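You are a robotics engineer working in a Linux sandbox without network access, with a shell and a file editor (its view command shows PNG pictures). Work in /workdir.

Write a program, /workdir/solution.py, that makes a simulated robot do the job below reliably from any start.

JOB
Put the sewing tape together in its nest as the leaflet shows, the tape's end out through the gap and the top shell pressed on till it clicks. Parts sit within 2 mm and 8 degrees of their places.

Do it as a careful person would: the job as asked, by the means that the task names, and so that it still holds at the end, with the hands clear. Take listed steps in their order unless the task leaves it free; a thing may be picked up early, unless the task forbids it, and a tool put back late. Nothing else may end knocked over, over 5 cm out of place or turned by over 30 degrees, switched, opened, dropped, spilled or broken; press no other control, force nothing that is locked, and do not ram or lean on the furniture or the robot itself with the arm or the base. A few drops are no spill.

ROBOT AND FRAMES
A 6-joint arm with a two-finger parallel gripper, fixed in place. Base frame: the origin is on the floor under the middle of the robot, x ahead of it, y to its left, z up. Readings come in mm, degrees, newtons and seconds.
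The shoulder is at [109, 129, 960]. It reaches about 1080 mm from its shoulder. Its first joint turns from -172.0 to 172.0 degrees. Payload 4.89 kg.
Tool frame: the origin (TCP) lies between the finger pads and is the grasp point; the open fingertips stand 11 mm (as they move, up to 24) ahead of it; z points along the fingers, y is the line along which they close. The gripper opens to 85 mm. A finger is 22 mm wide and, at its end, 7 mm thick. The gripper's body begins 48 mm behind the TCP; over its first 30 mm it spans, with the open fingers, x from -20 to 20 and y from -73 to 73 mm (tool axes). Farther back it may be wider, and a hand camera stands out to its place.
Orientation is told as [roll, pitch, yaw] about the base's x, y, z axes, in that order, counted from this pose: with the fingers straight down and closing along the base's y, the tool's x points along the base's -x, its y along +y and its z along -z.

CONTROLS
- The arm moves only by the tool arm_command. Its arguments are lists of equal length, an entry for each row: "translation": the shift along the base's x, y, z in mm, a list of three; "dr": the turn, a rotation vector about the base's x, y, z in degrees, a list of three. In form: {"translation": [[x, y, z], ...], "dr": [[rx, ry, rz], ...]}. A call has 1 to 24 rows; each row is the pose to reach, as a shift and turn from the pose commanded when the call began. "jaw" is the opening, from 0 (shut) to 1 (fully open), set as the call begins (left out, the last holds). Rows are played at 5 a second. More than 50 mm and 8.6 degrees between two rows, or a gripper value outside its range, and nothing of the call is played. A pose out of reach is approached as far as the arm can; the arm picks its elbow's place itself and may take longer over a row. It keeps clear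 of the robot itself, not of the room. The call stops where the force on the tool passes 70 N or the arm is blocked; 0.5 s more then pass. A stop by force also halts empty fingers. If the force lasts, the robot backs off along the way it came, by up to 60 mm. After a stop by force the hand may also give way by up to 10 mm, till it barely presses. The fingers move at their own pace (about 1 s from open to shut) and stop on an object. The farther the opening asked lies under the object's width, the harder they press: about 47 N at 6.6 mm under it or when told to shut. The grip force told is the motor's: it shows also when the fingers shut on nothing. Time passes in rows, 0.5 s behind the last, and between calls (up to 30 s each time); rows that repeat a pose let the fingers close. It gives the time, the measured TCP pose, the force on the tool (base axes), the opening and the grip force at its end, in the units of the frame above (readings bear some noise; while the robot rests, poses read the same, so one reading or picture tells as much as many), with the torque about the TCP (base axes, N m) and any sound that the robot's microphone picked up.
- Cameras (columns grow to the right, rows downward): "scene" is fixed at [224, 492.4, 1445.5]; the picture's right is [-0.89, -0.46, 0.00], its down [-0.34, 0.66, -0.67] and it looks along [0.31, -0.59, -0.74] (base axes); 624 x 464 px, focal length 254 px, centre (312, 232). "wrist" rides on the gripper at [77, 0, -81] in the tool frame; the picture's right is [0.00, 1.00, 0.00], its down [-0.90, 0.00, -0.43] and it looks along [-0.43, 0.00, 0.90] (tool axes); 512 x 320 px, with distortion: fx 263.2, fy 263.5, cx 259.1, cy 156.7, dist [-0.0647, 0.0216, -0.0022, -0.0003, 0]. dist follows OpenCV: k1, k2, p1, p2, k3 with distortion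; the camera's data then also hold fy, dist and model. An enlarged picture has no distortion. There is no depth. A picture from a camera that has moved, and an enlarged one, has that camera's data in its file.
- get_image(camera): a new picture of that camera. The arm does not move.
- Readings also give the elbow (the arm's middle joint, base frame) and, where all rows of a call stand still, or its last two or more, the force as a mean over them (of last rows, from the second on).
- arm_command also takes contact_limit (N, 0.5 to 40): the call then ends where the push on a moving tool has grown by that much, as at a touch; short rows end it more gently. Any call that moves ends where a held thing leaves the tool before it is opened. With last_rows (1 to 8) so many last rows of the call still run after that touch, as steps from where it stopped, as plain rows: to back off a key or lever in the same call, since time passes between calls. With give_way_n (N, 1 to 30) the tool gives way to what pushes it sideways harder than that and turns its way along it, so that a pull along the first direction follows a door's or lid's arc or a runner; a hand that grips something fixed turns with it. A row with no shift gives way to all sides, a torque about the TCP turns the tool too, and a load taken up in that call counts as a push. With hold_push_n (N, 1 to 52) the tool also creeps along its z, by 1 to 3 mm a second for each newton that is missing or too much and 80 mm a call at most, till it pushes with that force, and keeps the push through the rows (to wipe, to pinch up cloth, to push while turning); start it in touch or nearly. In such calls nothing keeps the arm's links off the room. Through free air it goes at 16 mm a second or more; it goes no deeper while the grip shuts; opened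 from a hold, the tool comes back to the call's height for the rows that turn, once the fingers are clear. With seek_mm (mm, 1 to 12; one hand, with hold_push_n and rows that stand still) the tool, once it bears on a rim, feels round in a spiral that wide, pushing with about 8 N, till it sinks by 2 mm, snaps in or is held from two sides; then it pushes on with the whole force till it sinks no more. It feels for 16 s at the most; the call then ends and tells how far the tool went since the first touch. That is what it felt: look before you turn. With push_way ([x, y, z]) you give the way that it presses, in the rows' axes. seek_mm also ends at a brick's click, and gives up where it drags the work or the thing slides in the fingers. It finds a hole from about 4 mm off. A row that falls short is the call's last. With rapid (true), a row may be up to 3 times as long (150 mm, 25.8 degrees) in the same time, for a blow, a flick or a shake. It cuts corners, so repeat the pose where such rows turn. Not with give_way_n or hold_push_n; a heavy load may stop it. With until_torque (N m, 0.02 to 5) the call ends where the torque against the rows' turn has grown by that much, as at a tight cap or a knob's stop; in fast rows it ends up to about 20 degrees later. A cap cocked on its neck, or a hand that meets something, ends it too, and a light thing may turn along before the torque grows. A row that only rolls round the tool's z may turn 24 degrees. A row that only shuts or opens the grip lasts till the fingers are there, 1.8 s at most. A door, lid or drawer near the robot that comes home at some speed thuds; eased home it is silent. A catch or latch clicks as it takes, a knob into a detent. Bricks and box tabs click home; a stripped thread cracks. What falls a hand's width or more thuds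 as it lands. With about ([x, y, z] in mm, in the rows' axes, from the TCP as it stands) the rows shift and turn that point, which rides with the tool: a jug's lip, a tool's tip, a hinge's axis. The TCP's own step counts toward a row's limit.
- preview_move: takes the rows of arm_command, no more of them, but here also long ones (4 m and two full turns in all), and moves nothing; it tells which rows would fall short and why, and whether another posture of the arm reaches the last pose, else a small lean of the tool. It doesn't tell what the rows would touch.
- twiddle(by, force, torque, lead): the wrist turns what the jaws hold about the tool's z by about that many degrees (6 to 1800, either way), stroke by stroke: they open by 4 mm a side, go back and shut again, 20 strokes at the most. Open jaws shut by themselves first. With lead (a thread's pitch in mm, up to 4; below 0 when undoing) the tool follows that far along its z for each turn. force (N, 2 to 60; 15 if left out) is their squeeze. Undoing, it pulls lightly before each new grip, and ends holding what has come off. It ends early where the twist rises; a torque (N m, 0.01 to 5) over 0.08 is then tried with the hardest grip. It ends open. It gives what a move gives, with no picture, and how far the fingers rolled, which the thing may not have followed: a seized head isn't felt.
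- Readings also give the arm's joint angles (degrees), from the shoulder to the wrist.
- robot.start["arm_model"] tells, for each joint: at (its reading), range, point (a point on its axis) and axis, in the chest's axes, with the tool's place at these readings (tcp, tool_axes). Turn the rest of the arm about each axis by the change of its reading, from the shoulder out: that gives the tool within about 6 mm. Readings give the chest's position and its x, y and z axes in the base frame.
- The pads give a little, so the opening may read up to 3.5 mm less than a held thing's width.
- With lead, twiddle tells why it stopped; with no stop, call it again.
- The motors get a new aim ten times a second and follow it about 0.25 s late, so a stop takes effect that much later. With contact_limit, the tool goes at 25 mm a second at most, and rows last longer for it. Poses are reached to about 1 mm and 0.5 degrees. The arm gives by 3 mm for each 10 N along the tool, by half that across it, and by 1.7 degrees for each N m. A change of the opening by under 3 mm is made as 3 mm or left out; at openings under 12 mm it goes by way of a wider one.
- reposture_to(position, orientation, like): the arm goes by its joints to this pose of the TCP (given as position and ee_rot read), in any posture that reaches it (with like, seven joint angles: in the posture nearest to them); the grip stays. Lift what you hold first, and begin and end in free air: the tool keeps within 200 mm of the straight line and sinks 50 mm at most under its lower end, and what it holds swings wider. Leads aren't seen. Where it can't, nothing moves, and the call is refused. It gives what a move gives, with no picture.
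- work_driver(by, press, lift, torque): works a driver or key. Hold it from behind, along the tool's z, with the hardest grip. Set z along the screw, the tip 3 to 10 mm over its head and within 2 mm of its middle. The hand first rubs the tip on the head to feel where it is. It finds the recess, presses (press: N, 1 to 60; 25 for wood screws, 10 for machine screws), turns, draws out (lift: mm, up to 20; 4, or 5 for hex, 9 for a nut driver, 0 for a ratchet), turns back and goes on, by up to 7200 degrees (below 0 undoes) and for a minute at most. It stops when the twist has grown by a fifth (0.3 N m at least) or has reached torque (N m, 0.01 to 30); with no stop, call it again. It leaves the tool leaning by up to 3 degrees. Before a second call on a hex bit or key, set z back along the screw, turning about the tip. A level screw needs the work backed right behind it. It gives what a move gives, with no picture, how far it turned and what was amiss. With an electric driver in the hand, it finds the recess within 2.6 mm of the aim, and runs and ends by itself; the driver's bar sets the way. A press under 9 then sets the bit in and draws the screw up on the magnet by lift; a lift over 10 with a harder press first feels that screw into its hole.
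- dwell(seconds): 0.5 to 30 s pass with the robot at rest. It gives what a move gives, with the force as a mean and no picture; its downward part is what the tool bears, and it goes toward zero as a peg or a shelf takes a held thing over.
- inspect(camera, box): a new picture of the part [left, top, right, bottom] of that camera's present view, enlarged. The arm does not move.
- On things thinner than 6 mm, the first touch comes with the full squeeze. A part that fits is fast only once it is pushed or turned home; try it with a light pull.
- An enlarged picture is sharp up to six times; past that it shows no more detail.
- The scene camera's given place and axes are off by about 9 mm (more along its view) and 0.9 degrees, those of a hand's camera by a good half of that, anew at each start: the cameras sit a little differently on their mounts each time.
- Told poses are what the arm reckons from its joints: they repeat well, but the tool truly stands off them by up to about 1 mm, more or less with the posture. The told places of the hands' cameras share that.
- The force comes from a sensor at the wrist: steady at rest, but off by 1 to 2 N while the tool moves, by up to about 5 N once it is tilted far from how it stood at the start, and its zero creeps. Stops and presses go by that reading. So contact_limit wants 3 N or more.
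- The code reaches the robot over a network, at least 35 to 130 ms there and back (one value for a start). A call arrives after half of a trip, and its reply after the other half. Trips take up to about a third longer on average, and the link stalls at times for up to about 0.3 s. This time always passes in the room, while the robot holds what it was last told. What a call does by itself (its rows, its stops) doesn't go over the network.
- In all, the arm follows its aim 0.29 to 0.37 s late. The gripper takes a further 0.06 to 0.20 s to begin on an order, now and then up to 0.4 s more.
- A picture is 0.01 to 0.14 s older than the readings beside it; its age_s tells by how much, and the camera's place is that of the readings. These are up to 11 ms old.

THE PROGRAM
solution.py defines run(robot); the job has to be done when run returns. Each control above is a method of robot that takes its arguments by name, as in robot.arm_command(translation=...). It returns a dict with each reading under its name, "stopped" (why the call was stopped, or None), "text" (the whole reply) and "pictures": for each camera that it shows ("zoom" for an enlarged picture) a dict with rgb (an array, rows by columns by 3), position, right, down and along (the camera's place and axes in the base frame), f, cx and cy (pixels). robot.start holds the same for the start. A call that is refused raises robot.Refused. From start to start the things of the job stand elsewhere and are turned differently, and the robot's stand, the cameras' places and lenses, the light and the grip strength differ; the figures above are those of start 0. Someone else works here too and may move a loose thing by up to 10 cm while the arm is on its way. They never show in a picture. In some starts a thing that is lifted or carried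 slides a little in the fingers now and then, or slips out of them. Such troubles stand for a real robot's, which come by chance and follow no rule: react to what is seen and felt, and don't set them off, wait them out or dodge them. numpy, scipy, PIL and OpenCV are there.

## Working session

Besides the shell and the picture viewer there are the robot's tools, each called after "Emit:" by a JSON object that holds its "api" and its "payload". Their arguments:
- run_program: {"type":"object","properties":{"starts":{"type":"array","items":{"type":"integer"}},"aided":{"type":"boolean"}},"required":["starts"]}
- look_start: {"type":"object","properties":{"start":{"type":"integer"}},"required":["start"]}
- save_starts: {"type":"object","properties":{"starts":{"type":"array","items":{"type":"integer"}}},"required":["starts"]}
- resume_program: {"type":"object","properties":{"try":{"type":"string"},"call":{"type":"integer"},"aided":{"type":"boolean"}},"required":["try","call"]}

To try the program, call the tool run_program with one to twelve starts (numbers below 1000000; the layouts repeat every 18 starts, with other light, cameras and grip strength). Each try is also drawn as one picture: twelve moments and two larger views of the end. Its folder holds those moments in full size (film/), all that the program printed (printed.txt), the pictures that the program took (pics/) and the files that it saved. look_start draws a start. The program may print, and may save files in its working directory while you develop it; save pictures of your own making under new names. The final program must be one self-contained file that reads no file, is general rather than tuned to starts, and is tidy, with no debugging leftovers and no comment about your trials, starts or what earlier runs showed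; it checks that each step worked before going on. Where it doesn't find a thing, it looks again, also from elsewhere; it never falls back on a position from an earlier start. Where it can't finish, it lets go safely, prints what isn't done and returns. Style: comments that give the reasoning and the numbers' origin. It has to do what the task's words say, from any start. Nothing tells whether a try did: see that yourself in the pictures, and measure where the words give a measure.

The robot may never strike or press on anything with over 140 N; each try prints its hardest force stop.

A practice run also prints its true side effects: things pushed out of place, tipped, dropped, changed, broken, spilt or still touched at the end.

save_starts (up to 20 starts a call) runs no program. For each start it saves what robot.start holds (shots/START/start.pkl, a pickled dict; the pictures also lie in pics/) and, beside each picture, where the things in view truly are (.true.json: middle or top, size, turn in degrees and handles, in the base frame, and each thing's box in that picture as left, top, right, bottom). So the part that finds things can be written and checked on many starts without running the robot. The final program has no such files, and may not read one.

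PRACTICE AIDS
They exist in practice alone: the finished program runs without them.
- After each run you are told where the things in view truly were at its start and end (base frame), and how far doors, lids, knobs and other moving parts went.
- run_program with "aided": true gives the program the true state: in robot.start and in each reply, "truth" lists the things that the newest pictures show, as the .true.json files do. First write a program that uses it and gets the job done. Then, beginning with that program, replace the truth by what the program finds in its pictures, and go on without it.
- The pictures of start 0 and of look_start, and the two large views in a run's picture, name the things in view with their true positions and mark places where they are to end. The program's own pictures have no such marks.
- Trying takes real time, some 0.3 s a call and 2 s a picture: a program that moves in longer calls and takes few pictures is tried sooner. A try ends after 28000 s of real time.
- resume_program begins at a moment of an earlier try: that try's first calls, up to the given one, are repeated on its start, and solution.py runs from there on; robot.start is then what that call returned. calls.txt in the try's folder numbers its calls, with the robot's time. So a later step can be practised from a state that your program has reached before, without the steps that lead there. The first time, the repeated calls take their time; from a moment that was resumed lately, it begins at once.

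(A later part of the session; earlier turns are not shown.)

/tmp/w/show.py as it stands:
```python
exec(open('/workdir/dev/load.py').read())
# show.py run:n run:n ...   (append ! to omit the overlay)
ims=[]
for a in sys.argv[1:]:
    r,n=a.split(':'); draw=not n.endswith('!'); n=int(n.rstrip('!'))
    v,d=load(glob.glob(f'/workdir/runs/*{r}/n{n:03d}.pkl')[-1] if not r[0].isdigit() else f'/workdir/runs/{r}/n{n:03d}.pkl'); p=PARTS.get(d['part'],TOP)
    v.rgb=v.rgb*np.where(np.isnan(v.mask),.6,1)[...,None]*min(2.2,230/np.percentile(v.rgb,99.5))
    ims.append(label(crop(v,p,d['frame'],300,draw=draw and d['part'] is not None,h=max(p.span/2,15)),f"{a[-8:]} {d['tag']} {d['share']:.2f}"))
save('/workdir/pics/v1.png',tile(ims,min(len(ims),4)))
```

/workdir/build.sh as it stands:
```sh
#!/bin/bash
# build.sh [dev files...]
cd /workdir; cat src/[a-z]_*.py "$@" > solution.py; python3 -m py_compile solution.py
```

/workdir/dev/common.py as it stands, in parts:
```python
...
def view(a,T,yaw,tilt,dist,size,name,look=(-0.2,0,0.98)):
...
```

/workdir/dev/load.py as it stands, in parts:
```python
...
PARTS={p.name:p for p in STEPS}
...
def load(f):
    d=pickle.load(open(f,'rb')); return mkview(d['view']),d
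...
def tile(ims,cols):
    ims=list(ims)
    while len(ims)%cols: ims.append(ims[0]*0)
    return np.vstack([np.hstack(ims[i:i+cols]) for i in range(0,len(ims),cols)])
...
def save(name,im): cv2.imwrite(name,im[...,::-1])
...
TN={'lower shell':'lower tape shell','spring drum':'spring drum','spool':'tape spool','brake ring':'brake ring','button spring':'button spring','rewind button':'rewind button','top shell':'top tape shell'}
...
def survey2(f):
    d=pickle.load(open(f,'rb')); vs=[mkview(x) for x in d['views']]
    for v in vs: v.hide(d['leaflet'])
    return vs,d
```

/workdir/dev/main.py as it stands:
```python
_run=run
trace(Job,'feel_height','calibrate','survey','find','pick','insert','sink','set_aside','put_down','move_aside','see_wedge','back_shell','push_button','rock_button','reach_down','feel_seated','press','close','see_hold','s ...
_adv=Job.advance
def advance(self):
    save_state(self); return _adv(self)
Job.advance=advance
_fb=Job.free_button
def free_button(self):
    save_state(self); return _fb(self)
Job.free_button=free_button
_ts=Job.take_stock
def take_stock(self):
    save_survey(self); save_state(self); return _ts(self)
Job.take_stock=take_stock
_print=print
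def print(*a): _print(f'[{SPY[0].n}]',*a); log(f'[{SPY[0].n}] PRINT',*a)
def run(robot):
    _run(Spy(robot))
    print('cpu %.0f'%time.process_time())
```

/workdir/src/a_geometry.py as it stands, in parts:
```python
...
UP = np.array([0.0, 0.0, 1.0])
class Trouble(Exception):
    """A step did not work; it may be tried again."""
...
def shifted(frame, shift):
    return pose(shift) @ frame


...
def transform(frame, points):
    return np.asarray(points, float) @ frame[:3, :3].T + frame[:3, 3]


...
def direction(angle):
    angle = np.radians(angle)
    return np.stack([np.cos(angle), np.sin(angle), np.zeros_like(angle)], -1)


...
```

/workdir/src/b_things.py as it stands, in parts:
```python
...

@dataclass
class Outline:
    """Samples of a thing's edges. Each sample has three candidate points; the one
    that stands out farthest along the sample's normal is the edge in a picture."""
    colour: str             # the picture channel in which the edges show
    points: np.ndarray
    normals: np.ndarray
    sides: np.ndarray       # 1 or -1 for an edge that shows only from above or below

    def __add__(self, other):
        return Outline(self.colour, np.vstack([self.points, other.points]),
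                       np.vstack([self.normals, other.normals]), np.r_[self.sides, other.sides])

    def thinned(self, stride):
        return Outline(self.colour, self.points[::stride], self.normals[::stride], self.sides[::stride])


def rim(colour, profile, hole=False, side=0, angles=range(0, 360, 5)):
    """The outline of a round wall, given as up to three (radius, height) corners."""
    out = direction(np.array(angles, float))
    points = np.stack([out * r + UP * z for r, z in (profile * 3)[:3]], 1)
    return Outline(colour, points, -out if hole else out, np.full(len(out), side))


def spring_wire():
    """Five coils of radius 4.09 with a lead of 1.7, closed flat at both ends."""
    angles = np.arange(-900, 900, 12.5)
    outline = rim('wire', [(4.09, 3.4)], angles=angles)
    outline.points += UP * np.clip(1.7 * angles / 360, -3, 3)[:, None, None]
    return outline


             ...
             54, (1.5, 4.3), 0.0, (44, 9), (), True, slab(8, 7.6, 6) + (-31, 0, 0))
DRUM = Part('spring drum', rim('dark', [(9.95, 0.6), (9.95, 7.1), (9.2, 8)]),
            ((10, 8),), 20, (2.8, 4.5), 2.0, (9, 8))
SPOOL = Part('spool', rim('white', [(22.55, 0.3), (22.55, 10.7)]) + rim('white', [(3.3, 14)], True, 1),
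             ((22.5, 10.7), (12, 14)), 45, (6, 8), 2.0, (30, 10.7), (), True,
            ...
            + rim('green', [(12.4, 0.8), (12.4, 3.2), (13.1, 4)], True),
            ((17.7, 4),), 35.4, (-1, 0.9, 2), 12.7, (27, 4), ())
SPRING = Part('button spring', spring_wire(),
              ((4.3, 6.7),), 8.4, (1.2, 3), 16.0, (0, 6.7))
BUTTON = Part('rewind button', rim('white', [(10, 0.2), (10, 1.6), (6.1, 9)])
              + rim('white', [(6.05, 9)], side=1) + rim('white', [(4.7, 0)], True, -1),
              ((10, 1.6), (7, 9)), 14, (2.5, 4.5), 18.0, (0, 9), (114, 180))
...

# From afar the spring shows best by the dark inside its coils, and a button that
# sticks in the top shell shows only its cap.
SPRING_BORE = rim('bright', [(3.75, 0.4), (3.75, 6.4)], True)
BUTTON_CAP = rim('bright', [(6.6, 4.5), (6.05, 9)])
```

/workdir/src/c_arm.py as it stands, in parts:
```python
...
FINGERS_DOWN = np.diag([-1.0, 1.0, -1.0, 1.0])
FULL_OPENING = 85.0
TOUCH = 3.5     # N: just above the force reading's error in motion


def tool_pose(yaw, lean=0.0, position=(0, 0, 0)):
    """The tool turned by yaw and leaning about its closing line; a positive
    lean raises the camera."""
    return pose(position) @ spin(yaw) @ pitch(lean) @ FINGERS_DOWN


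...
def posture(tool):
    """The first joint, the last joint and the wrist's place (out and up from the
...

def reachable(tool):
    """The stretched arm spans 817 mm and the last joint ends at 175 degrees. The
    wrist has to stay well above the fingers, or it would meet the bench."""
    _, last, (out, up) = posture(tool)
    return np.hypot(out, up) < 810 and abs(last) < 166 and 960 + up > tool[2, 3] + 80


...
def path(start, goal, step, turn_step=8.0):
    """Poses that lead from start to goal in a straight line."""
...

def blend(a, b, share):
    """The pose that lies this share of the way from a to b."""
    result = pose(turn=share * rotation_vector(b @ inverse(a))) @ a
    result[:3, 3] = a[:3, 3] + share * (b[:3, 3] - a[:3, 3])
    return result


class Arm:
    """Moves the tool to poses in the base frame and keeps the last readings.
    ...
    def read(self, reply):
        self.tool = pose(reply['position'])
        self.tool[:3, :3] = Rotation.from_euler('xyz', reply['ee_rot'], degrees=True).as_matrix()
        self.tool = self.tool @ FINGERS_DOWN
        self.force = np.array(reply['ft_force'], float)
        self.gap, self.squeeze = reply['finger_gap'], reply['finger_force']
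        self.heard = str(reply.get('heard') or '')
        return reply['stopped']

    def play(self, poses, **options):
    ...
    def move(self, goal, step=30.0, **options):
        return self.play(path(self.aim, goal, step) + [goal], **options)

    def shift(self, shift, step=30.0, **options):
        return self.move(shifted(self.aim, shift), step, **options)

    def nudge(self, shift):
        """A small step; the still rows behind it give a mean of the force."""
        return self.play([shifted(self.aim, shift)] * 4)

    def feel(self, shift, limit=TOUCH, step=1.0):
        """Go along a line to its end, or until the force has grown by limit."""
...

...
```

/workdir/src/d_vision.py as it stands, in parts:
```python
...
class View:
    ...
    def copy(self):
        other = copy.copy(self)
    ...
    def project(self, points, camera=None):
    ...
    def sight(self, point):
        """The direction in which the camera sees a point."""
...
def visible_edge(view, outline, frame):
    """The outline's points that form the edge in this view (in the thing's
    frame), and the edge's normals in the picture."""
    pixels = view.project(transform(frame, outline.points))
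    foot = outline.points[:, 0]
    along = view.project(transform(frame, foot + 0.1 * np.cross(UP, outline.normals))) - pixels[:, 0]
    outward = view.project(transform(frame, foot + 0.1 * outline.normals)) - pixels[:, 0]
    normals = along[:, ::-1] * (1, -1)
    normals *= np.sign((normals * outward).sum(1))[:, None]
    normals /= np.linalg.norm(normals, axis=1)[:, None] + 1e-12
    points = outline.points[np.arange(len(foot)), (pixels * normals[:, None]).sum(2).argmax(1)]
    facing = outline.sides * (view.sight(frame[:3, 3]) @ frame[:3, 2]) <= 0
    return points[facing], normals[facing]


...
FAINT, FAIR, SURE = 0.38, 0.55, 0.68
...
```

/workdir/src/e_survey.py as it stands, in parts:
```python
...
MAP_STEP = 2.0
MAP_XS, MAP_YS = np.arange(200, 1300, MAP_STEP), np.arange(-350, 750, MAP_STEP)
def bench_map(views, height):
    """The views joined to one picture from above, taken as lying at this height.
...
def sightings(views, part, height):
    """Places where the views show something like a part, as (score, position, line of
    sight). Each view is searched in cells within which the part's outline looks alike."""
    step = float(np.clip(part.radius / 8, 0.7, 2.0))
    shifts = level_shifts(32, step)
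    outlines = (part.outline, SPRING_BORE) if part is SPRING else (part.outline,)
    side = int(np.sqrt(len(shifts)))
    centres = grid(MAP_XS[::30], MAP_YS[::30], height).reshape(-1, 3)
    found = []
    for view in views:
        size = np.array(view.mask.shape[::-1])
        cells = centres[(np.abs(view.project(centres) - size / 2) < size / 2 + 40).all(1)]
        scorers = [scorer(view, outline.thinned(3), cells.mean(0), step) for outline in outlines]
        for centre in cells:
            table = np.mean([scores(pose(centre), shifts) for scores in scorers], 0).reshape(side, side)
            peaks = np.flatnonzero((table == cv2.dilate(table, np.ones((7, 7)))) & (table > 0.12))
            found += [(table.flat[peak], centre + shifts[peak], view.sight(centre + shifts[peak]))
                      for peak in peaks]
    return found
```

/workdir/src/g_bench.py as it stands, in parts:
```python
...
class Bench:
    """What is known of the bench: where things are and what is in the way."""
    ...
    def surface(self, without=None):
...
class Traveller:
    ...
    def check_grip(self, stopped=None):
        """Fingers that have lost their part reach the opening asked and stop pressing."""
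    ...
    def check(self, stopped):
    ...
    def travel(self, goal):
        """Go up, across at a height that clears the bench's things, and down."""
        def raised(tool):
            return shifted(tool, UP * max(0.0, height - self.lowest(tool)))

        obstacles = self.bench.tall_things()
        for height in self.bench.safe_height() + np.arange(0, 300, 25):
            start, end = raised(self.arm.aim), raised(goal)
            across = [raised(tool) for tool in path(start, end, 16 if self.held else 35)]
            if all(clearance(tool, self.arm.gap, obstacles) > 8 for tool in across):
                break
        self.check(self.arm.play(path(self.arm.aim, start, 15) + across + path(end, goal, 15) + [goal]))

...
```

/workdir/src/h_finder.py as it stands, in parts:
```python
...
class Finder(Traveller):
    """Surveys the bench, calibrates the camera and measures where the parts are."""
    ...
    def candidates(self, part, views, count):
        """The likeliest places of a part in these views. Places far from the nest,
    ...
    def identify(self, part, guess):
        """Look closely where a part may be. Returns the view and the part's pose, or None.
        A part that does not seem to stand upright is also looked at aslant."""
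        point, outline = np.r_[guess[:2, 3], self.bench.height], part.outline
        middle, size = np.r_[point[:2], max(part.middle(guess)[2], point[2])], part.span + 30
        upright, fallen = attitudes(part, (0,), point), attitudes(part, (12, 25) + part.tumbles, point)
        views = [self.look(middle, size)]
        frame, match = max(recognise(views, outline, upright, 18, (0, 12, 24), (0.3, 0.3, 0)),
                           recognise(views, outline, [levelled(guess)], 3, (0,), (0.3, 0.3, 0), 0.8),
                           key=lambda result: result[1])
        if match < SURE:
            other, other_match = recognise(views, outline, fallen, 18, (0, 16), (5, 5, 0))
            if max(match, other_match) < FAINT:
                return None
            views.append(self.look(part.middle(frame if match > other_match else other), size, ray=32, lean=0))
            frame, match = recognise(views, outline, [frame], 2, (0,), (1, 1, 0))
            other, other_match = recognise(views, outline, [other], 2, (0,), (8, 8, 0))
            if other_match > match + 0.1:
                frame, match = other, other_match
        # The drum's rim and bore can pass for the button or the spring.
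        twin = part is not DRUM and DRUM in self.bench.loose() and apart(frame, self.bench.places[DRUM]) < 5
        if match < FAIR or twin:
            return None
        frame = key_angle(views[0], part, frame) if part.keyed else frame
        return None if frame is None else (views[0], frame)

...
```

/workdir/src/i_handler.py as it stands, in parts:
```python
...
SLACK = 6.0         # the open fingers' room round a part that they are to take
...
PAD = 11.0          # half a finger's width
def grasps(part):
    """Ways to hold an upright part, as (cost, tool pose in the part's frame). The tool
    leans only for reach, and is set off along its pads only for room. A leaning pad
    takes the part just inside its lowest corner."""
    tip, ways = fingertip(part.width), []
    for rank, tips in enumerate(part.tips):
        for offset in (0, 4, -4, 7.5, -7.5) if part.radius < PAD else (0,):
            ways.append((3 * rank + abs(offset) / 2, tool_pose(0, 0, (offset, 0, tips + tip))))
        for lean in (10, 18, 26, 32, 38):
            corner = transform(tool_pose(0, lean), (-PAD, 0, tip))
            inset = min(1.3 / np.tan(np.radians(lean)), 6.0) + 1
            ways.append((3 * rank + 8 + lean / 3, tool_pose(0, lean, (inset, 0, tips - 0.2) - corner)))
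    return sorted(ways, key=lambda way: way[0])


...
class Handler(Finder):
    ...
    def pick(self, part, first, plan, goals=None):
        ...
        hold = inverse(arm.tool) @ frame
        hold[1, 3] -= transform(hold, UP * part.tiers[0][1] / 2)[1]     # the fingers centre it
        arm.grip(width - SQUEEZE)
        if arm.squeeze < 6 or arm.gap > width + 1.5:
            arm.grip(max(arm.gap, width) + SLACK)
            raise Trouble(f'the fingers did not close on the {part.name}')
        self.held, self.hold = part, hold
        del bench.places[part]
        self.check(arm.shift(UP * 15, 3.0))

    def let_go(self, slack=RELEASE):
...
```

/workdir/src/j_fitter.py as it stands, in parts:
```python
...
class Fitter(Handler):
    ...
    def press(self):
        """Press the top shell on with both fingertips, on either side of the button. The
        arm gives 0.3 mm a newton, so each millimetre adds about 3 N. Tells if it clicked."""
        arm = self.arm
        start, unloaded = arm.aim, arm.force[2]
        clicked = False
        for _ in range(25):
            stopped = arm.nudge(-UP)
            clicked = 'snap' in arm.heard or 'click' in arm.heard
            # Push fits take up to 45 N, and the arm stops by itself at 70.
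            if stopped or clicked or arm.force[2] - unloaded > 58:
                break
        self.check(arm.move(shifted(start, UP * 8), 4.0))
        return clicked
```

```bash
cd /workdir && grep -n "^27[0-4]\b" runs/037_start6/calls.txt | cut -c1-400; sed -n 1,36p runs/037_start14/log.txt | cut -c1-170; cat > /tmp/w/sv.py <<'E'
exec(open('/workdir/dev/load.py').read())
vs,d=survey2(sys.argv[1])
P,C=bench_map(vs,d['height']); C=np.nan_to_num(C)
im=(C*min(2,230/np.percentile(C,99))).clip(0,255).astype('u1').copy()
def px(p): return (int((p[0]-MAP_XS[0])/MAP_STEP),int((p[1]-MAP_YS[0])/MAP_STEP))
for p in d['leaflet'][::3]: cv2.circle(im,px(p),1,(255,0,255),-1)
for p in d['wood'][::9]: cv2.circle(im,px(p),0,(0,255,0),-1)
for n,t in d['T'].items():
    if 'centre' in t: cv2.circle(im,px(t['centre']),12,(0,255,255),1)
save('/workdir/pics/v1.png',cv2.resize(im[::-1],None,fx=1.6,fy=1.6))
E
python3 /tmp/w/sv.py runs/037_start14/sv.pkl
```

```text
270:270 446.9 s arm_command
271:271 449.1 s arm_command
272:272 452.2 s arm_command
273:273 453.5 s arm_command
274:274 454.6 s dwell
[0] > survey
      1 t=5.5 rows=24  -> [372.6, 214.4, 1024.3] [0.2, 11.4, 165.3] F=[1.0, -0.7, -1.3] gap=85.3 g=0.0  
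      8 t=11.0 rows=7  -> [512.9, 214.2, 1024.2] [0.0, 11.5, 165.2] F=[0.7, -0.5, -0.1] gap=85.3 g=0.0  
      15 t=16.7 rows=7  -> [651.7, 214.3, 1024.2] [0.0, 11.5, 165.2] F=[0.2, -0.3, -0.9] gap=85.3 g=0.0  
      22 t=22.3 rows=7  -> [791.0, 214.1, 1024.5] [0.0, 11.5, 165.2] F=[1.6, -0.3, -0.9] gap=85.3 g=0.0  
      29 t=27.8 rows=7  -> [930.0, 214.7, 1023.8] [0.0, 11.5, 165.2] F=[1.6, -1.6, -1.1] gap=85.3 g=0.1  
      36 t=33.5 rows=8  -> [969.6, 241.0, 981.7] [0.0, 33.0, 165.5] F=[4.0, -1.2, -1.1] gap=85.3 g=0.0  
[42] > calibrate
      43 t=46.1 rows=13  -> [717.0, 164.6, 795.8] [-0.1, 0.0, 155.0] F=[0.2, 0.2, -0.7] gap=85.3 g=0.2  
[45] #1 rec1  [709.92 166.64 746.62] yaw -89.5 slant 0.3 match 0.96 
      46 t=49.8 rows=9  -> [689.1, 223.8, 906.7] [-0.2, 11.5, 110.1] F=[0.9, -1.2, -1.1] gap=85.3 g=0.1  
[48] #2 rec1  [707.95 169.82 746.84] yaw -89.5 slant 0.3 match 0.93 
      49 t=55.5 rows=19  -> [702.2, 169.9, 795.8] [0.0, 0.1, -9.9] F=[0.0, -0.2, 0.3] gap=85.3 g=0.0  
[51] #3 rec1  [710.02 175.24 746.59] yaw -89.5 slant 0.3 match 0.96 
      52 t=59.6 rows=11  -> [730.6, 112.2, 845.8] [0.0, 11.4, -70.2] F=[-0.3, 1.4, -0.3] gap=85.3 g=0.0  
[54] #4 rec1  [713.84 172.56 746.78] yaw -89.5 slant 0.3 match 0.94 
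[54] > feel_height
      55 t=61.9 rows=2  -> [730.5, 112.3, 845.8] [0.0, 11.4, -70.2] F=[-0.5, 1.4, -0.2] gap=85.3 g=0.1  
      56 t=65.4 rows=9 {'jaw': 0.0} -> [730.5, 112.3, 845.8] [0.0, 11.4, -70.2] F=[-0.3, 1.3, -0.3] gap=0.0 g=28.7  
      57 t=68.5 rows=12  -> [711.0, 160.9, 795.0] [0.1, 0.1, 0.7] F=[0.3, -0.3, -0.5] gap=0.0 g=28.6  
      58 t=72.5 rows=24 {'contact_limit': 3.5} -> [710.7, 160.8, 767.0] [0.1, 0.1, 0.7] F=[0.4, -0.3, 0.0] gap=0.0 g=28.7 stopped in row 17: the force on the tool changed
[58] < feel_height 742.83
      59 t=73.6 rows=2  -> [710.3, 160.7, 790.0] [0.1, 0.1, 0.6] F=[0.1, 0.4, -1.1] gap=0.0 g=28.7  
[59] > feel_height
      60 t=75.1 rows=4  -> [710.3, 182.8, 794.5] [0.1, 0.1, 0.6] F=[0.3, -0.5, -0.2] gap=0.0 g=28.9  
      61 t=79.0 rows=24 {'contact_limit': 3.5} -> [710.8, 182.9, 766.7] [0.1, 0.1, 0.6] F=[-0.3, -0.1, 0.2] gap=0.0 g=29.2 stopped in row 17: the force on the tool change
[61] < feel_height 742.53
      62 t=80.1 rows=2  -> [710.7, 182.9, 790.7] [0.1, 0.1, 0.7] F=[-0.7, 0.4, -1.4] gap=0.0 g=29.1  
   state 62
[62] > see_wedge
[62] > find top shell
      63 t=87.5 rows=6  -> [727.9, 279.3, 802.8] [-0.1, 11.3, 0.6] F=[-0.8, 0.3, -0.1] gap=0.0 g=28.3  
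[65] #5 rec1 top shell [668.9  274.5  730.24] yaw -0.0 slant 0.1 match 0.97 ('| true', [669.0, 274.0, 738.0], [730.0, 746.0], 23.0, 0)
[65] #6 rec1 top shell [669.89 273.77 735.54] yaw 0.0 slant 0.1 match 0.16 ('| true', [669.0, 274.0, 738.0], [730.0, 746.0], 23.0, 0)
[67] < see_wedge False
[67] > find lower shell
```

View /workdir/pics/v1.png

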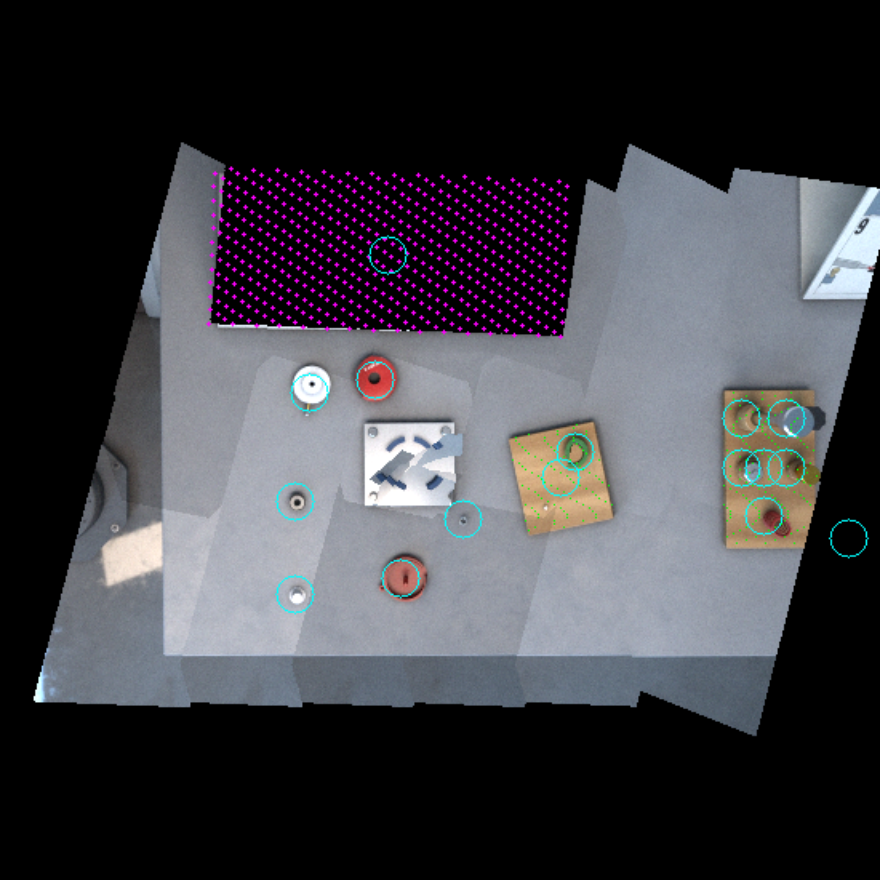

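```bash
cd /workdir && cat > /tmp/w/cand.py <<'E'
exec(open('/workdir/dev/load.py').read())
def mk(d):
    f=Finder.__new__(Finder); f.bench=Bench(); b=f.bench; b.nest=d['nest']; b.height=d['height']; b.wood=d['wood']; b.leaflet=d['leaflet']; return f
vs,d=survey2(sys.argv[1]); f=mk(d); part=PARTS[sys.argv[2]]
print(d['T'][TN[part.name]]['centre'], d['nest'][:3,3])
for i,v in enumerate(vs):
    s=sorted(sightings([v],part,d['height']+6),key=lambda e:-e[0])[:2]
    for e in s:
        if e[0]>0.3: print(i,round(e[0],2),e[1],e[2])
print([c[:3,3] for c in f.candidates(part,vs,4)])
E
python3 /tmp/w/cand.py runs/037_start14/sv.pkl 'spring drum'; python3 /tmp/w/show.py 037_start14:9 037_start14:11 037_start14:13 037_start14:44
```

```text
[569.0, 122.0, 734.0] [710.56 170.97 742.68]
0 0.55 [373.   359.25 736.68] [-0.14  0.37 -0.92]
0 0.45 [391.75 339.25 736.68] [-0.1   0.33 -0.94]
1 0.58 [319.25 149.25 736.68] [-0.28 -0.14 -0.95]
1 0.57 [373.   356.75 736.68] [-0.14  0.37 -0.92]
2 0.63 [320.5  149.25 736.68] [-0.28 -0.14 -0.95]
2 0.5 [318.   155.5  736.68] [-0.28 -0.13 -0.95]
3 0.62 [673.   280.5  736.68] [ 0.26  0.19 -0.95]
3 0.59 [673.   280.5  736.68] [ 0.26  0.19 -0.95]
4 0.59 [673.   280.5  736.68] [ 0.26  0.19 -0.95]
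4 0.58 [674.25 276.75 736.68] [ 0.26  0.18 -0.95]
5 0.52 [568.   129.25 736.68] [-0.01 -0.2  -0.98]
5 0.37 [398.   -60.75 736.68] [-0.35 -0.54 -0.77]
6 0.48 [665.5  276.75 736.68] [-0.11  0.18 -0.98]
6 0.47 [751.75 220.5  736.68] [ 0.11  0.04 -0.99]
7 0.54 [711.75  53.   736.68] [ 0.   -0.37 -0.93]
7 0.49 [694.25 150.5  736.68] [-0.04 -0.14 -0.99]
8 0.47 [694.25 150.5  736.68] [-0.04 -0.14 -0.99]
8 0.47 [729.25 151.75 736.68] [ 0.05 -0.14 -0.99]
9 0.42 [906.75 211.75 736.68] [ 0.15  0.02 -0.99]
9 0.31 [908.   218.   736.68] [ 0.15  0.03 -0.99]
10 0.58 [760.5  214.25 736.68] [-0.23  0.02 -0.97]
10 0.53 [749.25 209.25 736.68] [-0.25  0.01 -0.97]
11 0.45 [701.75  33.   736.68] [-0.33 -0.39 -0.86]
11 0.39 [774.25 185.5  736.68] [-0.19 -0.05 -0.98]
13 0.54 [924.25 201.75 736.68] [-0.17 -0.01 -0.99]
13 0.49 [915.5  201.75 736.68] [-0.19 -0.01 -0.98]
14 0.5 [908.   183.   736.68] [-0.21 -0.06 -0.98]
14 0.39 [1003.    -74.5   736.68] [ 0.03 -0.6  -0.8 ]
15 0.52 [1214.25  224.25  736.68] [ 0.53 -0.04 -0.84]
15 0.52 [1144.25  226.75  736.68] [ 0.4  -0.04 -0.92]
16 0.63 [1144.25  226.75  736.68] [ 0.4  -0.04 -0.92]
16 0.58 [1184.25  174.25  736.68] [ 0.47 -0.17 -0.86]
17 0.65 [1160.5   105.5   736.68] [ 0.41 -0.33 -0.85]
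17 0.55 [1158.    113.    736.68] [ 0.41 -0.31 -0.86]
18 0.51 [684.25 144.25 736.68] [-0.6   0.03 -0.8 ]
18 0.47 [691.75 151.75 736.68] [-0.57  0.08 -0.82]
19 0.49 [693.   151.75 736.68] [-0.09 -0.07 -0.99]
19 0.47 [734.25 145.5  736.68] [ 0.07 -0.1  -0.99]
20 0.53 [729.25 204.25 736.68] [ 0.59  0.16 -0.79]
20 0.49 [729.25 150.5  736.68] [ 0.59 -0.15 -0.79]
21 0.51 [693.   151.75 736.68] [-0.06 -0.07 -1.  ]
21 0.48 [760.5  129.25 736.68] [ 0.26 -0.17 -0.95]
[array([673.  , 280.5 , 736.68]), array([760.5 , 214.25, 736.68]), array([711.75,  53.  , 736.68]), array([924.25, 201.75, 736.68])]
```

View /workdir/pics/v1.png

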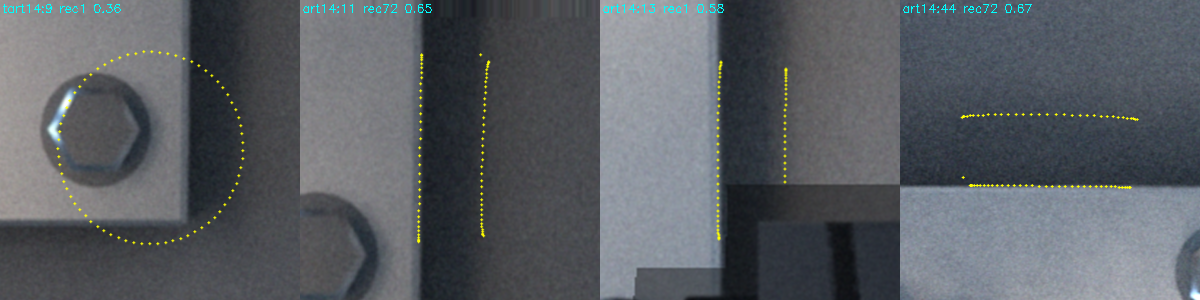

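```bash
cd /workdir && python3 /tmp/w/show.py 037_start14:47! 037_start11:27! 037_start11:30! 037_start14:54! 037_start14:32! 037_start14:30! 037_start14:26! 037_start14:28!
```

```text
(no output)
```

View /workdir/pics/v1.png

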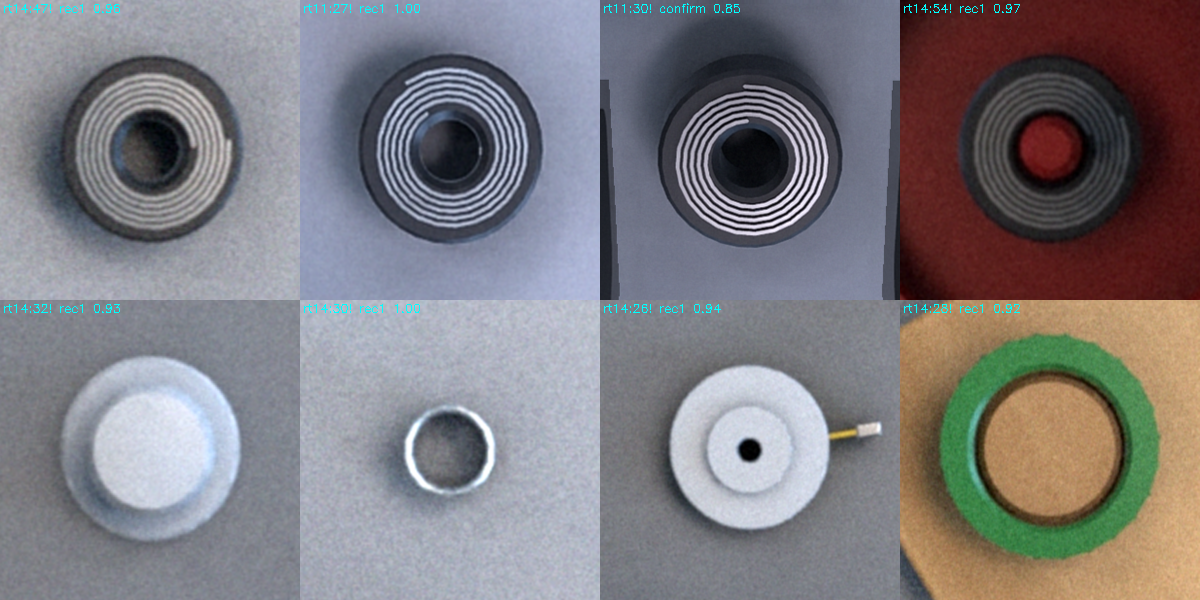

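```bash
cd /workdir && cat > dev/t_short.py <<'E'
def run(robot):
    arm=Arm(robot)
    r=robot.arm_command(translation=[[30*(i+1),0,-3*i] for i in range(24)],dr=[[0,0,0]]*24)
    print({k:v for k,v in r.items() if k!='pictures'})
    r=robot.arm_command(translation=[[-10,0,0]]*3,dr=[[0,0,0]]*3)
    print(r['position'],r['stopped'])
E
./build.sh dev/t_short.py
```

```text
(no output)
```

Emit:
{"api": "run_program", "payload": {"starts": [0]}}

```text
start 0: the program ran to its end; ended at 5 s after 2 calls; force stops 0; side effects: none; picture: runs/038_start0/film.png
truly, at the start (base frame, mm): lower tape shell middle [594.0, 137.0, 740.0], turned 180.0 degrees; spring drum middle [544.0, 367.0, 734.0], turned 76.0 degrees; tape spool middle [491.0, 222.0, 737.0], turned -20.0 degrees; brake ring middle [853.0, 294.0, 751.0], turned -5.0 degrees; button spring middle [714.0, 306.0, 745.0], turned -110.0 degrees; rewind button middle [726.0, 98.0, 735.0], turned 55.0 degrees; top tape shell middle [488.0, 117.0, 738.0], turned 122.0 degrees
truly, at the end (base frame, mm): lower tape shell middle [594.0, 137.0, 740.0], turned 180.0 degrees; spring drum middle [544.0, 367.0, 734.0], turned 76.0 degrees; tape spool middle [491.0, 222.0, 737.0], turned -20.0 degrees; brake ring middle [853.0, 294.0, 751.0], turned -5.0 degrees; top tape shell middle [488.0, 117.0, 738.0], turned 122.0 degrees; return spring middle [1105.0, 205.0, 755.0], turned 0.0 degrees; eyelet die middle [1077.0, 265.0, 754.0], turned 0.0 degrees; small parts board middle [825.0, 268.0, 741.0], turned -5.0 degrees; stop screw middle [1133.0, 265.0, 759.0], turned 0.0 degrees; die shoe middle [1210.0, 177.0, 735.0], turned 0.0 degrees; tooling rack middle [1105.0, 265.0, 752.0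], turned 0.0 degrees; press ram middle [1077.0, 327.0, 797.0], turned 0.0 degrees; clamp knob middle [1133.0, 327.0, 763.0], turned 0.0 degrees
{'stopped': None, 'text': "time: 3.8\nposition: [959.5, -34.5, 932.5]\nee_rot: [0.1, -0.4, 0.0]\nft_force: [-0.5, -0.1, -0.3]\nft_torque: [0.04, -0.07, 0.0]\nfinger_gap: 85.2\nfinger_force: 0.0\njoint angles: [-10.8, 73.8, 0.0, 2.0, 76.3, 89.8, -10.8]\nelbow: [461.9, -70.0, 1077.9]\nout of reach, approached as far as the arm can: row 15 (row 15: joint 3 at its end (1 is at the shoulder); short by 22.0 mm and 0.0 degrees)\njoints allow a turn about the tool's z of: [180.0, -160.0]\nchest position: [-0.1, -0.2, 959.8]\nchest axes: [[1.0, 0.0, 0.0], [0.0, 1.0, 0.0], [0.0, 0.0, 1.0]]", 'time': 3.8, 'position': [959.5, -34.5, 932.5], 'ee_rot': [0.1, -0.4, 0.0], 'ft_force': [-0.5, -0.1, -0.3], 'ft_torque': [0.04, -0.07, 0.0], 'finger_gap': 85.2, 'finger_force': 0.0, 'joint angles': [-10.8, 73.8, 0.0, 2.0, 76.3, 89.8, -10.8], 'elbow': [461.9, -70.0, 1077.9], 'out of reach, approached as far as the arm can': 'row 15 (row 15: joint 3 at its end (1 is at the shoulder); short by 22.0 mm and 0.0 degrees)', "joints allow a turn about the tool's z of": [180.0, -160.0], 'chest position': [-0.1, -0.2, 959.8], 'chest axes': [[1.0, 0.0, 0.0], [0.0, 1.0, 0.0], [0.0, 0.0, 1.0]]}
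[949.5, -34.9, 933.0] None
```

```bash
cd /workdir && python3 - <<'E'
import re
def sub(f,a,b,n=1):
    s=open(f).read(); assert s.count(a)>=1,(f,a); open(f,'w').write(s.replace(a,b) if n==0 else s.replace(a,b,n))
# --- arm
sub('src/c_arm.py',"""        return reply['stopped']
""","""        return reply['stopped'] or ('the pose is out of reach' if 'out of reach' in reply['text'] else None)
""")
sub('src/c_arm.py','''def blend(a, b, share):''','''def route(start, goal, step):
    """Like path, but where the straight way leaves the arm's reach, the hand does its
    turning nearer to the robot: within 740 mm it reaches at any lean that is used."""
    poses = path(start, goal, step)
    if max(map(stretch, poses)) < max(stretch(start), stretch(goal), REACH) + 2:
        return poses
    near = np.minimum(min(start[:3, 3], goal[:3, 3], key=lambda point: point[0]), (740, np.inf, np.inf))
    before, after = (shifted(tool, near - tool[:3, 3]) for tool in (start, goal))
    return path(start, before, step) + path(before, after, step) + path(after, goal, step)


def blend(a, b, share):''')
sub('src/c_arm.py','''def reachable(tool):
    """The stretched arm spans 817 mm and the last joint ends at 175 degrees. The
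    wrist has to stay well above the fingers, or it would meet the bench."""
    _, last, (out, up) = posture(tool)
    return np.hypot(out, up) < 810 and''','''def stretch(tool):
    return np.hypot(*posture(tool)[2])


def reachable(tool):
    """The last joint ends at 175 degrees. The wrist has to stay well above the
    fingers, or it would meet the bench."""
    _, last, (out, up) = posture(tool)
    return np.hypot(out, up) < REACH and''')
sub('src/c_arm.py',"FULL_OPENING = 85.0\n","FULL_OPENING = 85.0\nREACH = 810.0   # from the shoulder to the wrist; the stretched arm spans 817\n")
sub('src/g_bench.py',"for tool in path(start, end, 16","for tool in route(start, end, 16")
# --- things
sub('src/b_things.py',"sides: np.ndarray       # 1 or -1 for an edge that shows only from above or below",
 "sides: np.ndarray       # whence each sample shows: from ANY side, ABOVE, BELOW or BESIDE")
sub('src/b_things.py',"""@dataclass
class Outline:""","""ANY, ABOVE, BELOW, BESIDE = range(4)


@dataclass
class Outline:""")
sub('src/b_things.py',"hole=False, side=0,","hole=False, side=ANY,")
sub('src/b_things.py','''def spring_wire():''','''def flanks(colour, low, high):
    """The straight lines that bound a round wall, between two (radius, height)
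    corners, where the part lies on its side."""
    out = np.repeat(direction(np.arange(0, 360, 5.0)), 22, 0)
    radii, heights = np.tile(np.linspace(low, high, 22), (72, 1)).T[..., None]
    return Outline(colour, np.stack([out * radii + UP * heights] * 3, 1), out, np.full(len(out), BESIDE))


def spring_wire():''')
sub('src/b_things.py',"rim('dark', [(9.95, 0.6), (9.95, 7.1), (9.2, 8)]),","rim('dark', [(9.95, 0.6), (9.95, 7.1), (9.2, 8)])\n            + flanks('dark', (9.95, 1), (9.95, 7)),")
sub('src/b_things.py',"[(3.3, 14)], True, 1)","[(3.3, 14)], True, ABOVE)")
sub('src/b_things.py',"side=1) + rim('white', [(4.7, 0)], True, -1)","side=ABOVE) + rim('white', [(4.7, 0)], True, BELOW)")
sub('src/b_things.py',"((10, 8),), 20, (2.8, 4.5), 2.0, (9, 8))","((10, 8),), 20, (2.8, 4.5), 2.0, (9, 7.5))")
sub('src/b_things.py',"12.7, (27, 4), ())","12.7, (27, 4.4), ())")
sub('src/b_things.py','''# From afar the spring shows best by the dark inside its coils, and a button that
# sticks in the top shell shows only its cap.
SPRING_BORE = rim('bright', [(3.75, 0.4), (3.75, 6.4)], True)
''','''# From afar the spring shows best by the dark inside its coils, and the drum by the
# bright coil on its top. A button that sticks in the top shell shows only its cap.
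FAR_MARKS = {SPRING: rim('bright', [(3.75, 0.4), (3.75, 6.4)], True),
             DRUM: rim('bright', [(8.3, 8)]) + rim('bright', [(4.2, 8)], True)}
''')
sub('src/e_survey.py',"outlines = (part.outline, SPRING_BORE) if part is SPRING else (part.outline,)","outlines = (part.outline, FAR_MARKS[part]) if part in FAR_MARKS else (part.outline,)")
sub('src/d_vision.py','''    pixels = view.project(transform(frame, outline.points))
    foot = outline.points[:, 0]
    along = view.project(transform(frame, foot + 0.1 * np.cross(UP, outline.normals))) - pixels[:, 0]
    outward = view.project(transform(frame, foot + 0.1 * outline.normals)) - pixels[:, 0]
    normals = along[:, ::-1] * (1, -1)
''','''    sight = view.sight(frame[:3, 3]) @ frame[:3, :3]
    grazed = (np.abs(outline.normals @ sight) < 0.044) & (abs(sight[2]) < 0.5)
    shown = np.choose(outline.sides, [True, sight[2] < 0, sight[2] > 0, grazed])
    candidates, out = outline.points[shown], outline.normals[shown]
    pixels, foot = view.project(transform(frame, candidates)), candidates[:, 0]
    tangents = np.where(outline.sides[shown, None] == BESIDE, UP, np.cross(UP, out))
    along = view.project(transform(frame, foot + 0.1 * tangents)) - pixels[:, 0]
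    outward = view.project(transform(frame, foot + 0.1 * out)) - pixels[:, 0]
    normals = along[:, ::-1] * (1, -1)
''')
sub('src/d_vision.py','''    points = outline.points[np.arange(len(foot)), (pixels * normals[:, None]).sum(2).argmax(1)]
    facing = outline.sides * (view.sight(frame[:3, 3]) @ frame[:3, 2]) <= 0
    return points[facing], normals[facing]
''','''    return candidates[np.arange(len(foot)), (pixels * normals[:, None]).sum(2).argmax(1)], normals
''')
# --- grasps: leaning pads only at the deepest grip
sub('src/i_handler.py','''        for lean in (10, 18, 26, 32, 38):
            corner = transform(tool_pose(0, lean), (-PAD, 0, tip))
            inset = min(1.3 / np.tan(np.radians(lean)), 6.0) + 1
            ways.append((3 * rank + 8 + lean / 3, tool_pose(0, lean, (inset, 0, tips - 0.2) - corner)))
''','''    for lean in (10, 18, 26, 32, 38):
        corner = transform(tool_pose(0, lean), (-PAD, 0, tip))
        inset = min(1.3 / np.tan(np.radians(lean)), 6.0) + 1
        ways.append((8 + lean / 3, tool_pose(0, lean, (inset, 0, part.tips[0] - 0.2) - corner)))
''')
sub('src/i_handler.py',"        self.check(arm.shift(UP * 15, 3.0))\n","""        # No part weighs as much as a newton, so a thing that resists is not one.
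        if arm.feel(UP * 15, 15, 3.0) and arm.squeeze > 3:
            self.let_go(SLACK)
            raise Trouble(f'what seemed to be the {part.name} does not lift')
        self.check_grip()
""")
sub('src/j_fitter.py','''        arm gives 0.3 mm a newton, so each millimetre adds about 3 N. Tells if it clicked."""''','''        arm gives, so each step of 2 mm adds about 5 N. Tells whether it clicked."""''')
sub('src/j_fitter.py','''        for _ in range(25):
            stopped = arm.nudge(-UP)
            clicked = 'snap' in arm.heard or 'click' in arm.heard
            # Push fits take up to 45 N, and the arm stops by itself at 70.
            if stopped or clicked or arm.force[2] - unloaded > 58:
                break
        self.check(arm.move(shifted(start, UP * 8), 4.0))
''','''        for _ in range(16):
            stopped = arm.nudge(-2 * UP)
            clicked = 'snap' in arm.heard or 'click' in arm.heard
            # Push fits take up to 45 N, and the arm stops by itself at 70.
            if stopped or clicked or arm.force[2] - unloaded > 54:
                break
        # The fingers spring back as the load goes, which can stop the arm once on its way up.
        clear = shifted(start, UP * 8)
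        if arm.move(clear, 4.0):
            self.check(arm.move(clear, 4.0))
''')
E
python3 /tmp/w/cand.py runs/037_start14/sv.pkl 'spring drum' | tail -25; grep -n "^text\|'text'" -r src | head
```

```text
1 0.33 [321.75 138.   736.68] [-0.27 -0.17 -0.95]
2 0.36 [321.75 139.25 736.68] [-0.27 -0.17 -0.95]
2 0.35 [318.   149.25 736.68] [-0.28 -0.14 -0.95]
3 0.38 [673.   276.75 736.68] [ 0.26  0.18 -0.95]
3 0.33 [673.   278.   736.68] [ 0.26  0.18 -0.95]
4 0.63 [570.5  123.   736.68] [-0.   -0.21 -0.98]
4 0.38 [674.25 276.75 736.68] [ 0.26  0.18 -0.95]
5 0.68 [570.5  123.   736.68] [-0.   -0.21 -0.98]
6 0.36 [671.75 270.5  736.68] [-0.1   0.17 -0.98]
6 0.35 [750.5  221.75 736.68] [ 0.11  0.04 -0.99]
7 0.34 [669.25 269.25 736.68] [-0.1   0.16 -0.98]
7 0.34 [706.75  51.75 736.68] [-0.01 -0.38 -0.93]
9 0.31 [913.   219.25 736.68] [ 0.17  0.04 -0.99]
9 0.3 [913.   219.25 736.68] [ 0.17  0.04 -0.99]
10 0.36 [759.25 213.   736.68] [-0.23  0.02 -0.97]
10 0.32 [749.25 209.25 736.68] [-0.25  0.01 -0.97]
13 0.36 [926.75 203.   736.68] [-0.16 -0.01 -0.99]
13 0.33 [920.5  204.25 736.68] [-0.18 -0.   -0.98]
15 0.32 [1219.25  231.75  736.68] [ 0.54 -0.02 -0.84]
16 0.4 [1185.5   166.75  736.68] [ 0.47 -0.18 -0.86]
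16 0.39 [1135.5   165.5   736.68] [ 0.37 -0.2  -0.91]
18 0.31 [661.75 211.75 736.68] [-0.63  0.37 -0.68]
20 0.32 [771.75 101.75 736.68] [ 0.68 -0.35 -0.64]
20 0.31 [771.75 101.75 736.68] [ 0.68 -0.35 -0.64]
[array([570.5 , 123.  , 736.68]), array([674.25, 276.75, 736.68]), array([926.75, 203.  , 736.68]), array([750.5 , 221.75, 736.68])]
src/c_arm.py:122:        return reply['stopped'] or ('the pose is out of reach' if 'out of reach' in reply['text'] else None)
```

```bash
cd /workdir && python3 - <<'E'
def sub(f,a,b,n=1):
    s=open(f).read(); assert s.count(a)>=1,(f,a); open(f,'w').write(s.replace(a,b,n))
sub('src/h_finder.py',"""        if match < FAIR or twin:""","""        sunk = transform(frame, part.surface())[:, 2].min() < self.bench.height - 6
        if match < FAIR or twin or sunk:""")
E
./build.sh dev/hook.py dev/main.py
```

```text
(no output)
```

Emit:
{"api": "run_program", "payload": {"starts": [0,2,3,4,6,11], "aided": true}}

```text
start 0: the program ran to its end; ended at 512 s after 302 calls; force stops 0; side effects: none; picture: runs/039_start0/film.png
truly, at the start (base frame, mm): lower tape shell middle [594.0, 137.0, 740.0], turned 180.0 degrees; spring drum middle [544.0, 367.0, 734.0], turned 76.0 degrees; tape spool middle [491.0, 222.0, 737.0], turned -20.0 degrees; brake ring middle [853.0, 294.0, 751.0], turned -5.0 degrees; button spring middle [714.0, 306.0, 745.0], turned -110.0 degrees; rewind button middle [726.0, 98.0, 735.0], turned 55.0 degrees; top tape shell middle [488.0, 117.0, 738.0], turned 122.0 degrees
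truly, at the end (base frame, mm): lower tape shell middle [661.0, 274.0, 752.0], turned 0.0 degrees; tape spool middle [660.0, 263.0, 751.0], turned 0.0 degrees; rewind button middle [661.0, 270.0, 765.0], turned 159.0 degrees; top tape shell middle [660.0, 270.0, 757.0], turned -2.0 degrees; small parts board middle [825.0, 268.0, 741.0], turned -5.0 degrees; sewing tape leaflet middle [601.0, 536.0, 863.0], turned -4.0 degrees; press ram middle [1077.0, 327.0, 797.0], turned 0.0 degrees; eyelet die middle [1077.0, 265.0, 754.0], turned 0.0 degrees
[301] The sewing tape is put together and its top shell has clicked.
[302] cpu 58

start 2: the program ran to its end; ended at 540 s after 326 calls; force stops 0; side effects: none; picture: runs/039_start2/film.png
truly, at the start (base frame, mm): lower tape shell middle [758.0, 9.0, 740.0], turned 180.0 degrees; spring drum middle [767.0, 257.0, 734.0], turned 31.0 degrees; tape spool middle [598.0, 229.0, 737.0], turned -109.0 degrees; brake ring middle [906.0, 253.0, 751.0], turned 11.0 degrees; top tape shell middle [590.0, 86.0, 738.0], turned 176.0 degrees
truly, at the end (base frame, mm): lower tape shell middle [761.0, 174.0, 752.0], turned 0.0 degrees; tape spool middle [761.0, 163.0, 751.0], turned 0.0 degrees; rewind button middle [761.0, 170.0, 765.0], turned -71.0 degrees; top tape shell middle [761.0, 170.0, 757.0], turned 0.0 degrees; small parts board middle [887.0, 221.0, 741.0], turned 11.0 degrees; sewing tape leaflet middle [808.0, 437.0, 863.0], turned -9.0 degrees; press ram middle [1177.0, 227.0, 797.0], turned 0.0 degrees
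[260] the top shell is no longer where it was; trying again
[325] The sewing tape is put together and its top shell has clicked.
[326] cpu 59

start 3: the program ran to its end; ended at 2848 s after 1823 calls; force stops 0; side effects: none; picture: runs/039_start3/film.png
truly, at the start (base frame, mm): lower tape shell middle [469.0, 361.0, 740.0], turned -141.0 degrees; spring drum middle [650.0, 370.0, 734.0], turned 165.0 degrees; tape spool middle [507.0, 188.0, 737.0], turned 16.0 degrees; brake ring middle [836.0, 273.0, 751.0], turned -14.0 degrees; rewind button middle [675.0, 345.0, 735.0], turned 53.0 degrees; top tape shell middle [649.0, 148.0, 738.0], turned 135.0 degrees
truly, at the end (base frame, mm): lower tape shell middle [660.0, 274.0, 752.0], turned 0.0 degrees; tape spool middle [660.0, 263.0, 751.0], turned 0.0 degrees; brake ring middle [660.0, 271.0, 757.0], turned -29.0 degrees; rewind button middle [620.0, 392.0, 735.0], turned 19.0 degrees; top tape shell middle [649.0, 148.0, 738.0], turned 135.0 degrees; sewing tape leaflet middle [605.0, 533.0, 863.0], turned -4.0 degrees; small parts board middle [805.0, 251.0, 741.0], turned -14.0 degrees
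[818] the fingers did not close on the rewind button; trying again
[1822] Stopped: fitting the parts did not work. Not fitted: rewind button, top shell.
[1823] cpu 231

start 4: the program ran to its end; ended at 572 s after 334 calls; force stops 0; side effects: none; picture: runs/039_start4/film.png
truly, at the start (base frame, mm): lower tape shell middle [862.0, 87.0, 740.0], turned 132.0 degrees; spring drum middle [635.0, 157.0, 734.0], turned 165.0 degrees; tape spool middle [622.0, 271.0, 737.0], turned 116.0 degrees; rewind button middle [735.0, 49.0, 735.0], turned 177.0 degrees; top tape shell middle [726.0, 315.0, 738.0], turned -68.0 degrees
truly, at the end (base frame, mm): lower tape shell middle [861.0, 224.0, 752.0], turned 1.0 degrees; tape spool middle [860.0, 212.0, 751.0], turned -3.0 degrees; rewind button middle [861.0, 220.0, 765.0], turned -169.0 degrees; top tape shell middle [861.0, 220.0, 757.0], turned 4.0 degrees; small parts board middle [1054.0, 197.0, 741.0], turned 21.0 degrees; sewing tape leaflet middle [841.0, 502.0, 863.0], turned -10.0 degrees; press ram middle [1277.0, 277.0, 797.0], turned 0.0 degrees
[127] the spring drum slipped out of the fingers; trying again
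[333] The sewing tape is put together and its top shell has clicked.
[334] cpu 56

start 6: the program ran to its end; ended at 537 s after 294 calls; force stops 0; side effects: none; picture: runs/039_start6/film.png
truly, at the start (base frame, mm): lower tape shell middle [573.0, 120.0, 740.0], turned 97.0 degrees; spring drum middle [593.0, 321.0, 734.0], turned 99.0 degrees; tape spool middle [574.0, 256.0, 737.0], turned 116.0 degrees; brake ring middle [974.0, 332.0, 751.0], turned -12.0 degrees; rewind button middle [869.0, 171.0, 735.0], turned 26.0 degrees; top tape shell middle [762.0, 182.0, 738.0], turned -102.0 degrees
truly, at the end (base frame, mm): lower tape shell middle [760.0, 274.0, 752.0], turned 0.0 degrees; tape spool middle [761.0, 262.0, 751.0], turned -1.0 degrees; rewind button middle [761.0, 270.0, 765.0], turned 87.0 degrees; top tape shell middle [760.0, 270.0, 757.0], turned -1.0 degrees; small parts board middle [944.0, 309.0, 741.0], turned -12.0 degrees; sewing tape leaflet middle [730.0, 535.0, 863.0], turned -10.0 degrees; press ram middle [1177.0, 327.0, 797.0], turned 0.0 degrees; eyelet die middle [1177.0, 265.0, 754.0], turned 0.0 degrees
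[293] The sewing tape is put together and its top shell has clicked.
[294] cpu 60

start 11: the program ran to its end; ended at 564 s after 334 calls; force stops 0; side effects: none; picture: runs/039_start11/film.png
truly, at the start (base frame, mm): lower tape shell middle [488.0, 75.0, 740.0], turned -164.0 degrees; spring drum middle [962.0, 272.0, 734.0], turned 64.0 degrees; tape spool middle [633.0, 132.0, 737.0], turned 28.0 degrees; rewind button middle [842.0, 190.0, 735.0], turned 70.0 degrees; top tape shell middle [650.0, -4.0, 738.0], turned -62.0 degrees
truly, at the end (base frame, mm): lower tape shell middle [761.0, 124.0, 752.0], turned 0.0 degrees; tape spool middle [761.0, 113.0, 751.0], turned 1.0 degrees; rewind button middle [761.0, 121.0, 765.0], turned 75.0 degrees; top tape shell middle [761.0, 120.0, 757.0], turned 0.0 degrees; small parts board middle [912.0, 31.0, 741.0], turned -4.0 degrees; sewing tape leaflet middle [689.0, 393.0, 863.0], turned -7.0 degrees; press ram middle [1177.0, 177.0, 797.0], turned 0.0 degrees; eyelet die middle [1177.0, 115.0, 754.0], turned 0.0 degrees
truly, parts that move: light switch rocker turns from -7 (shut) to 7 (open) degrees: 7 at the start, 7 to 7 on the way, 7 at the end
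[261] the rewind button has slid in the fingers; trying again
[333] The sewing tape is put together and its top shell has clicked.
[334] cpu 49
```

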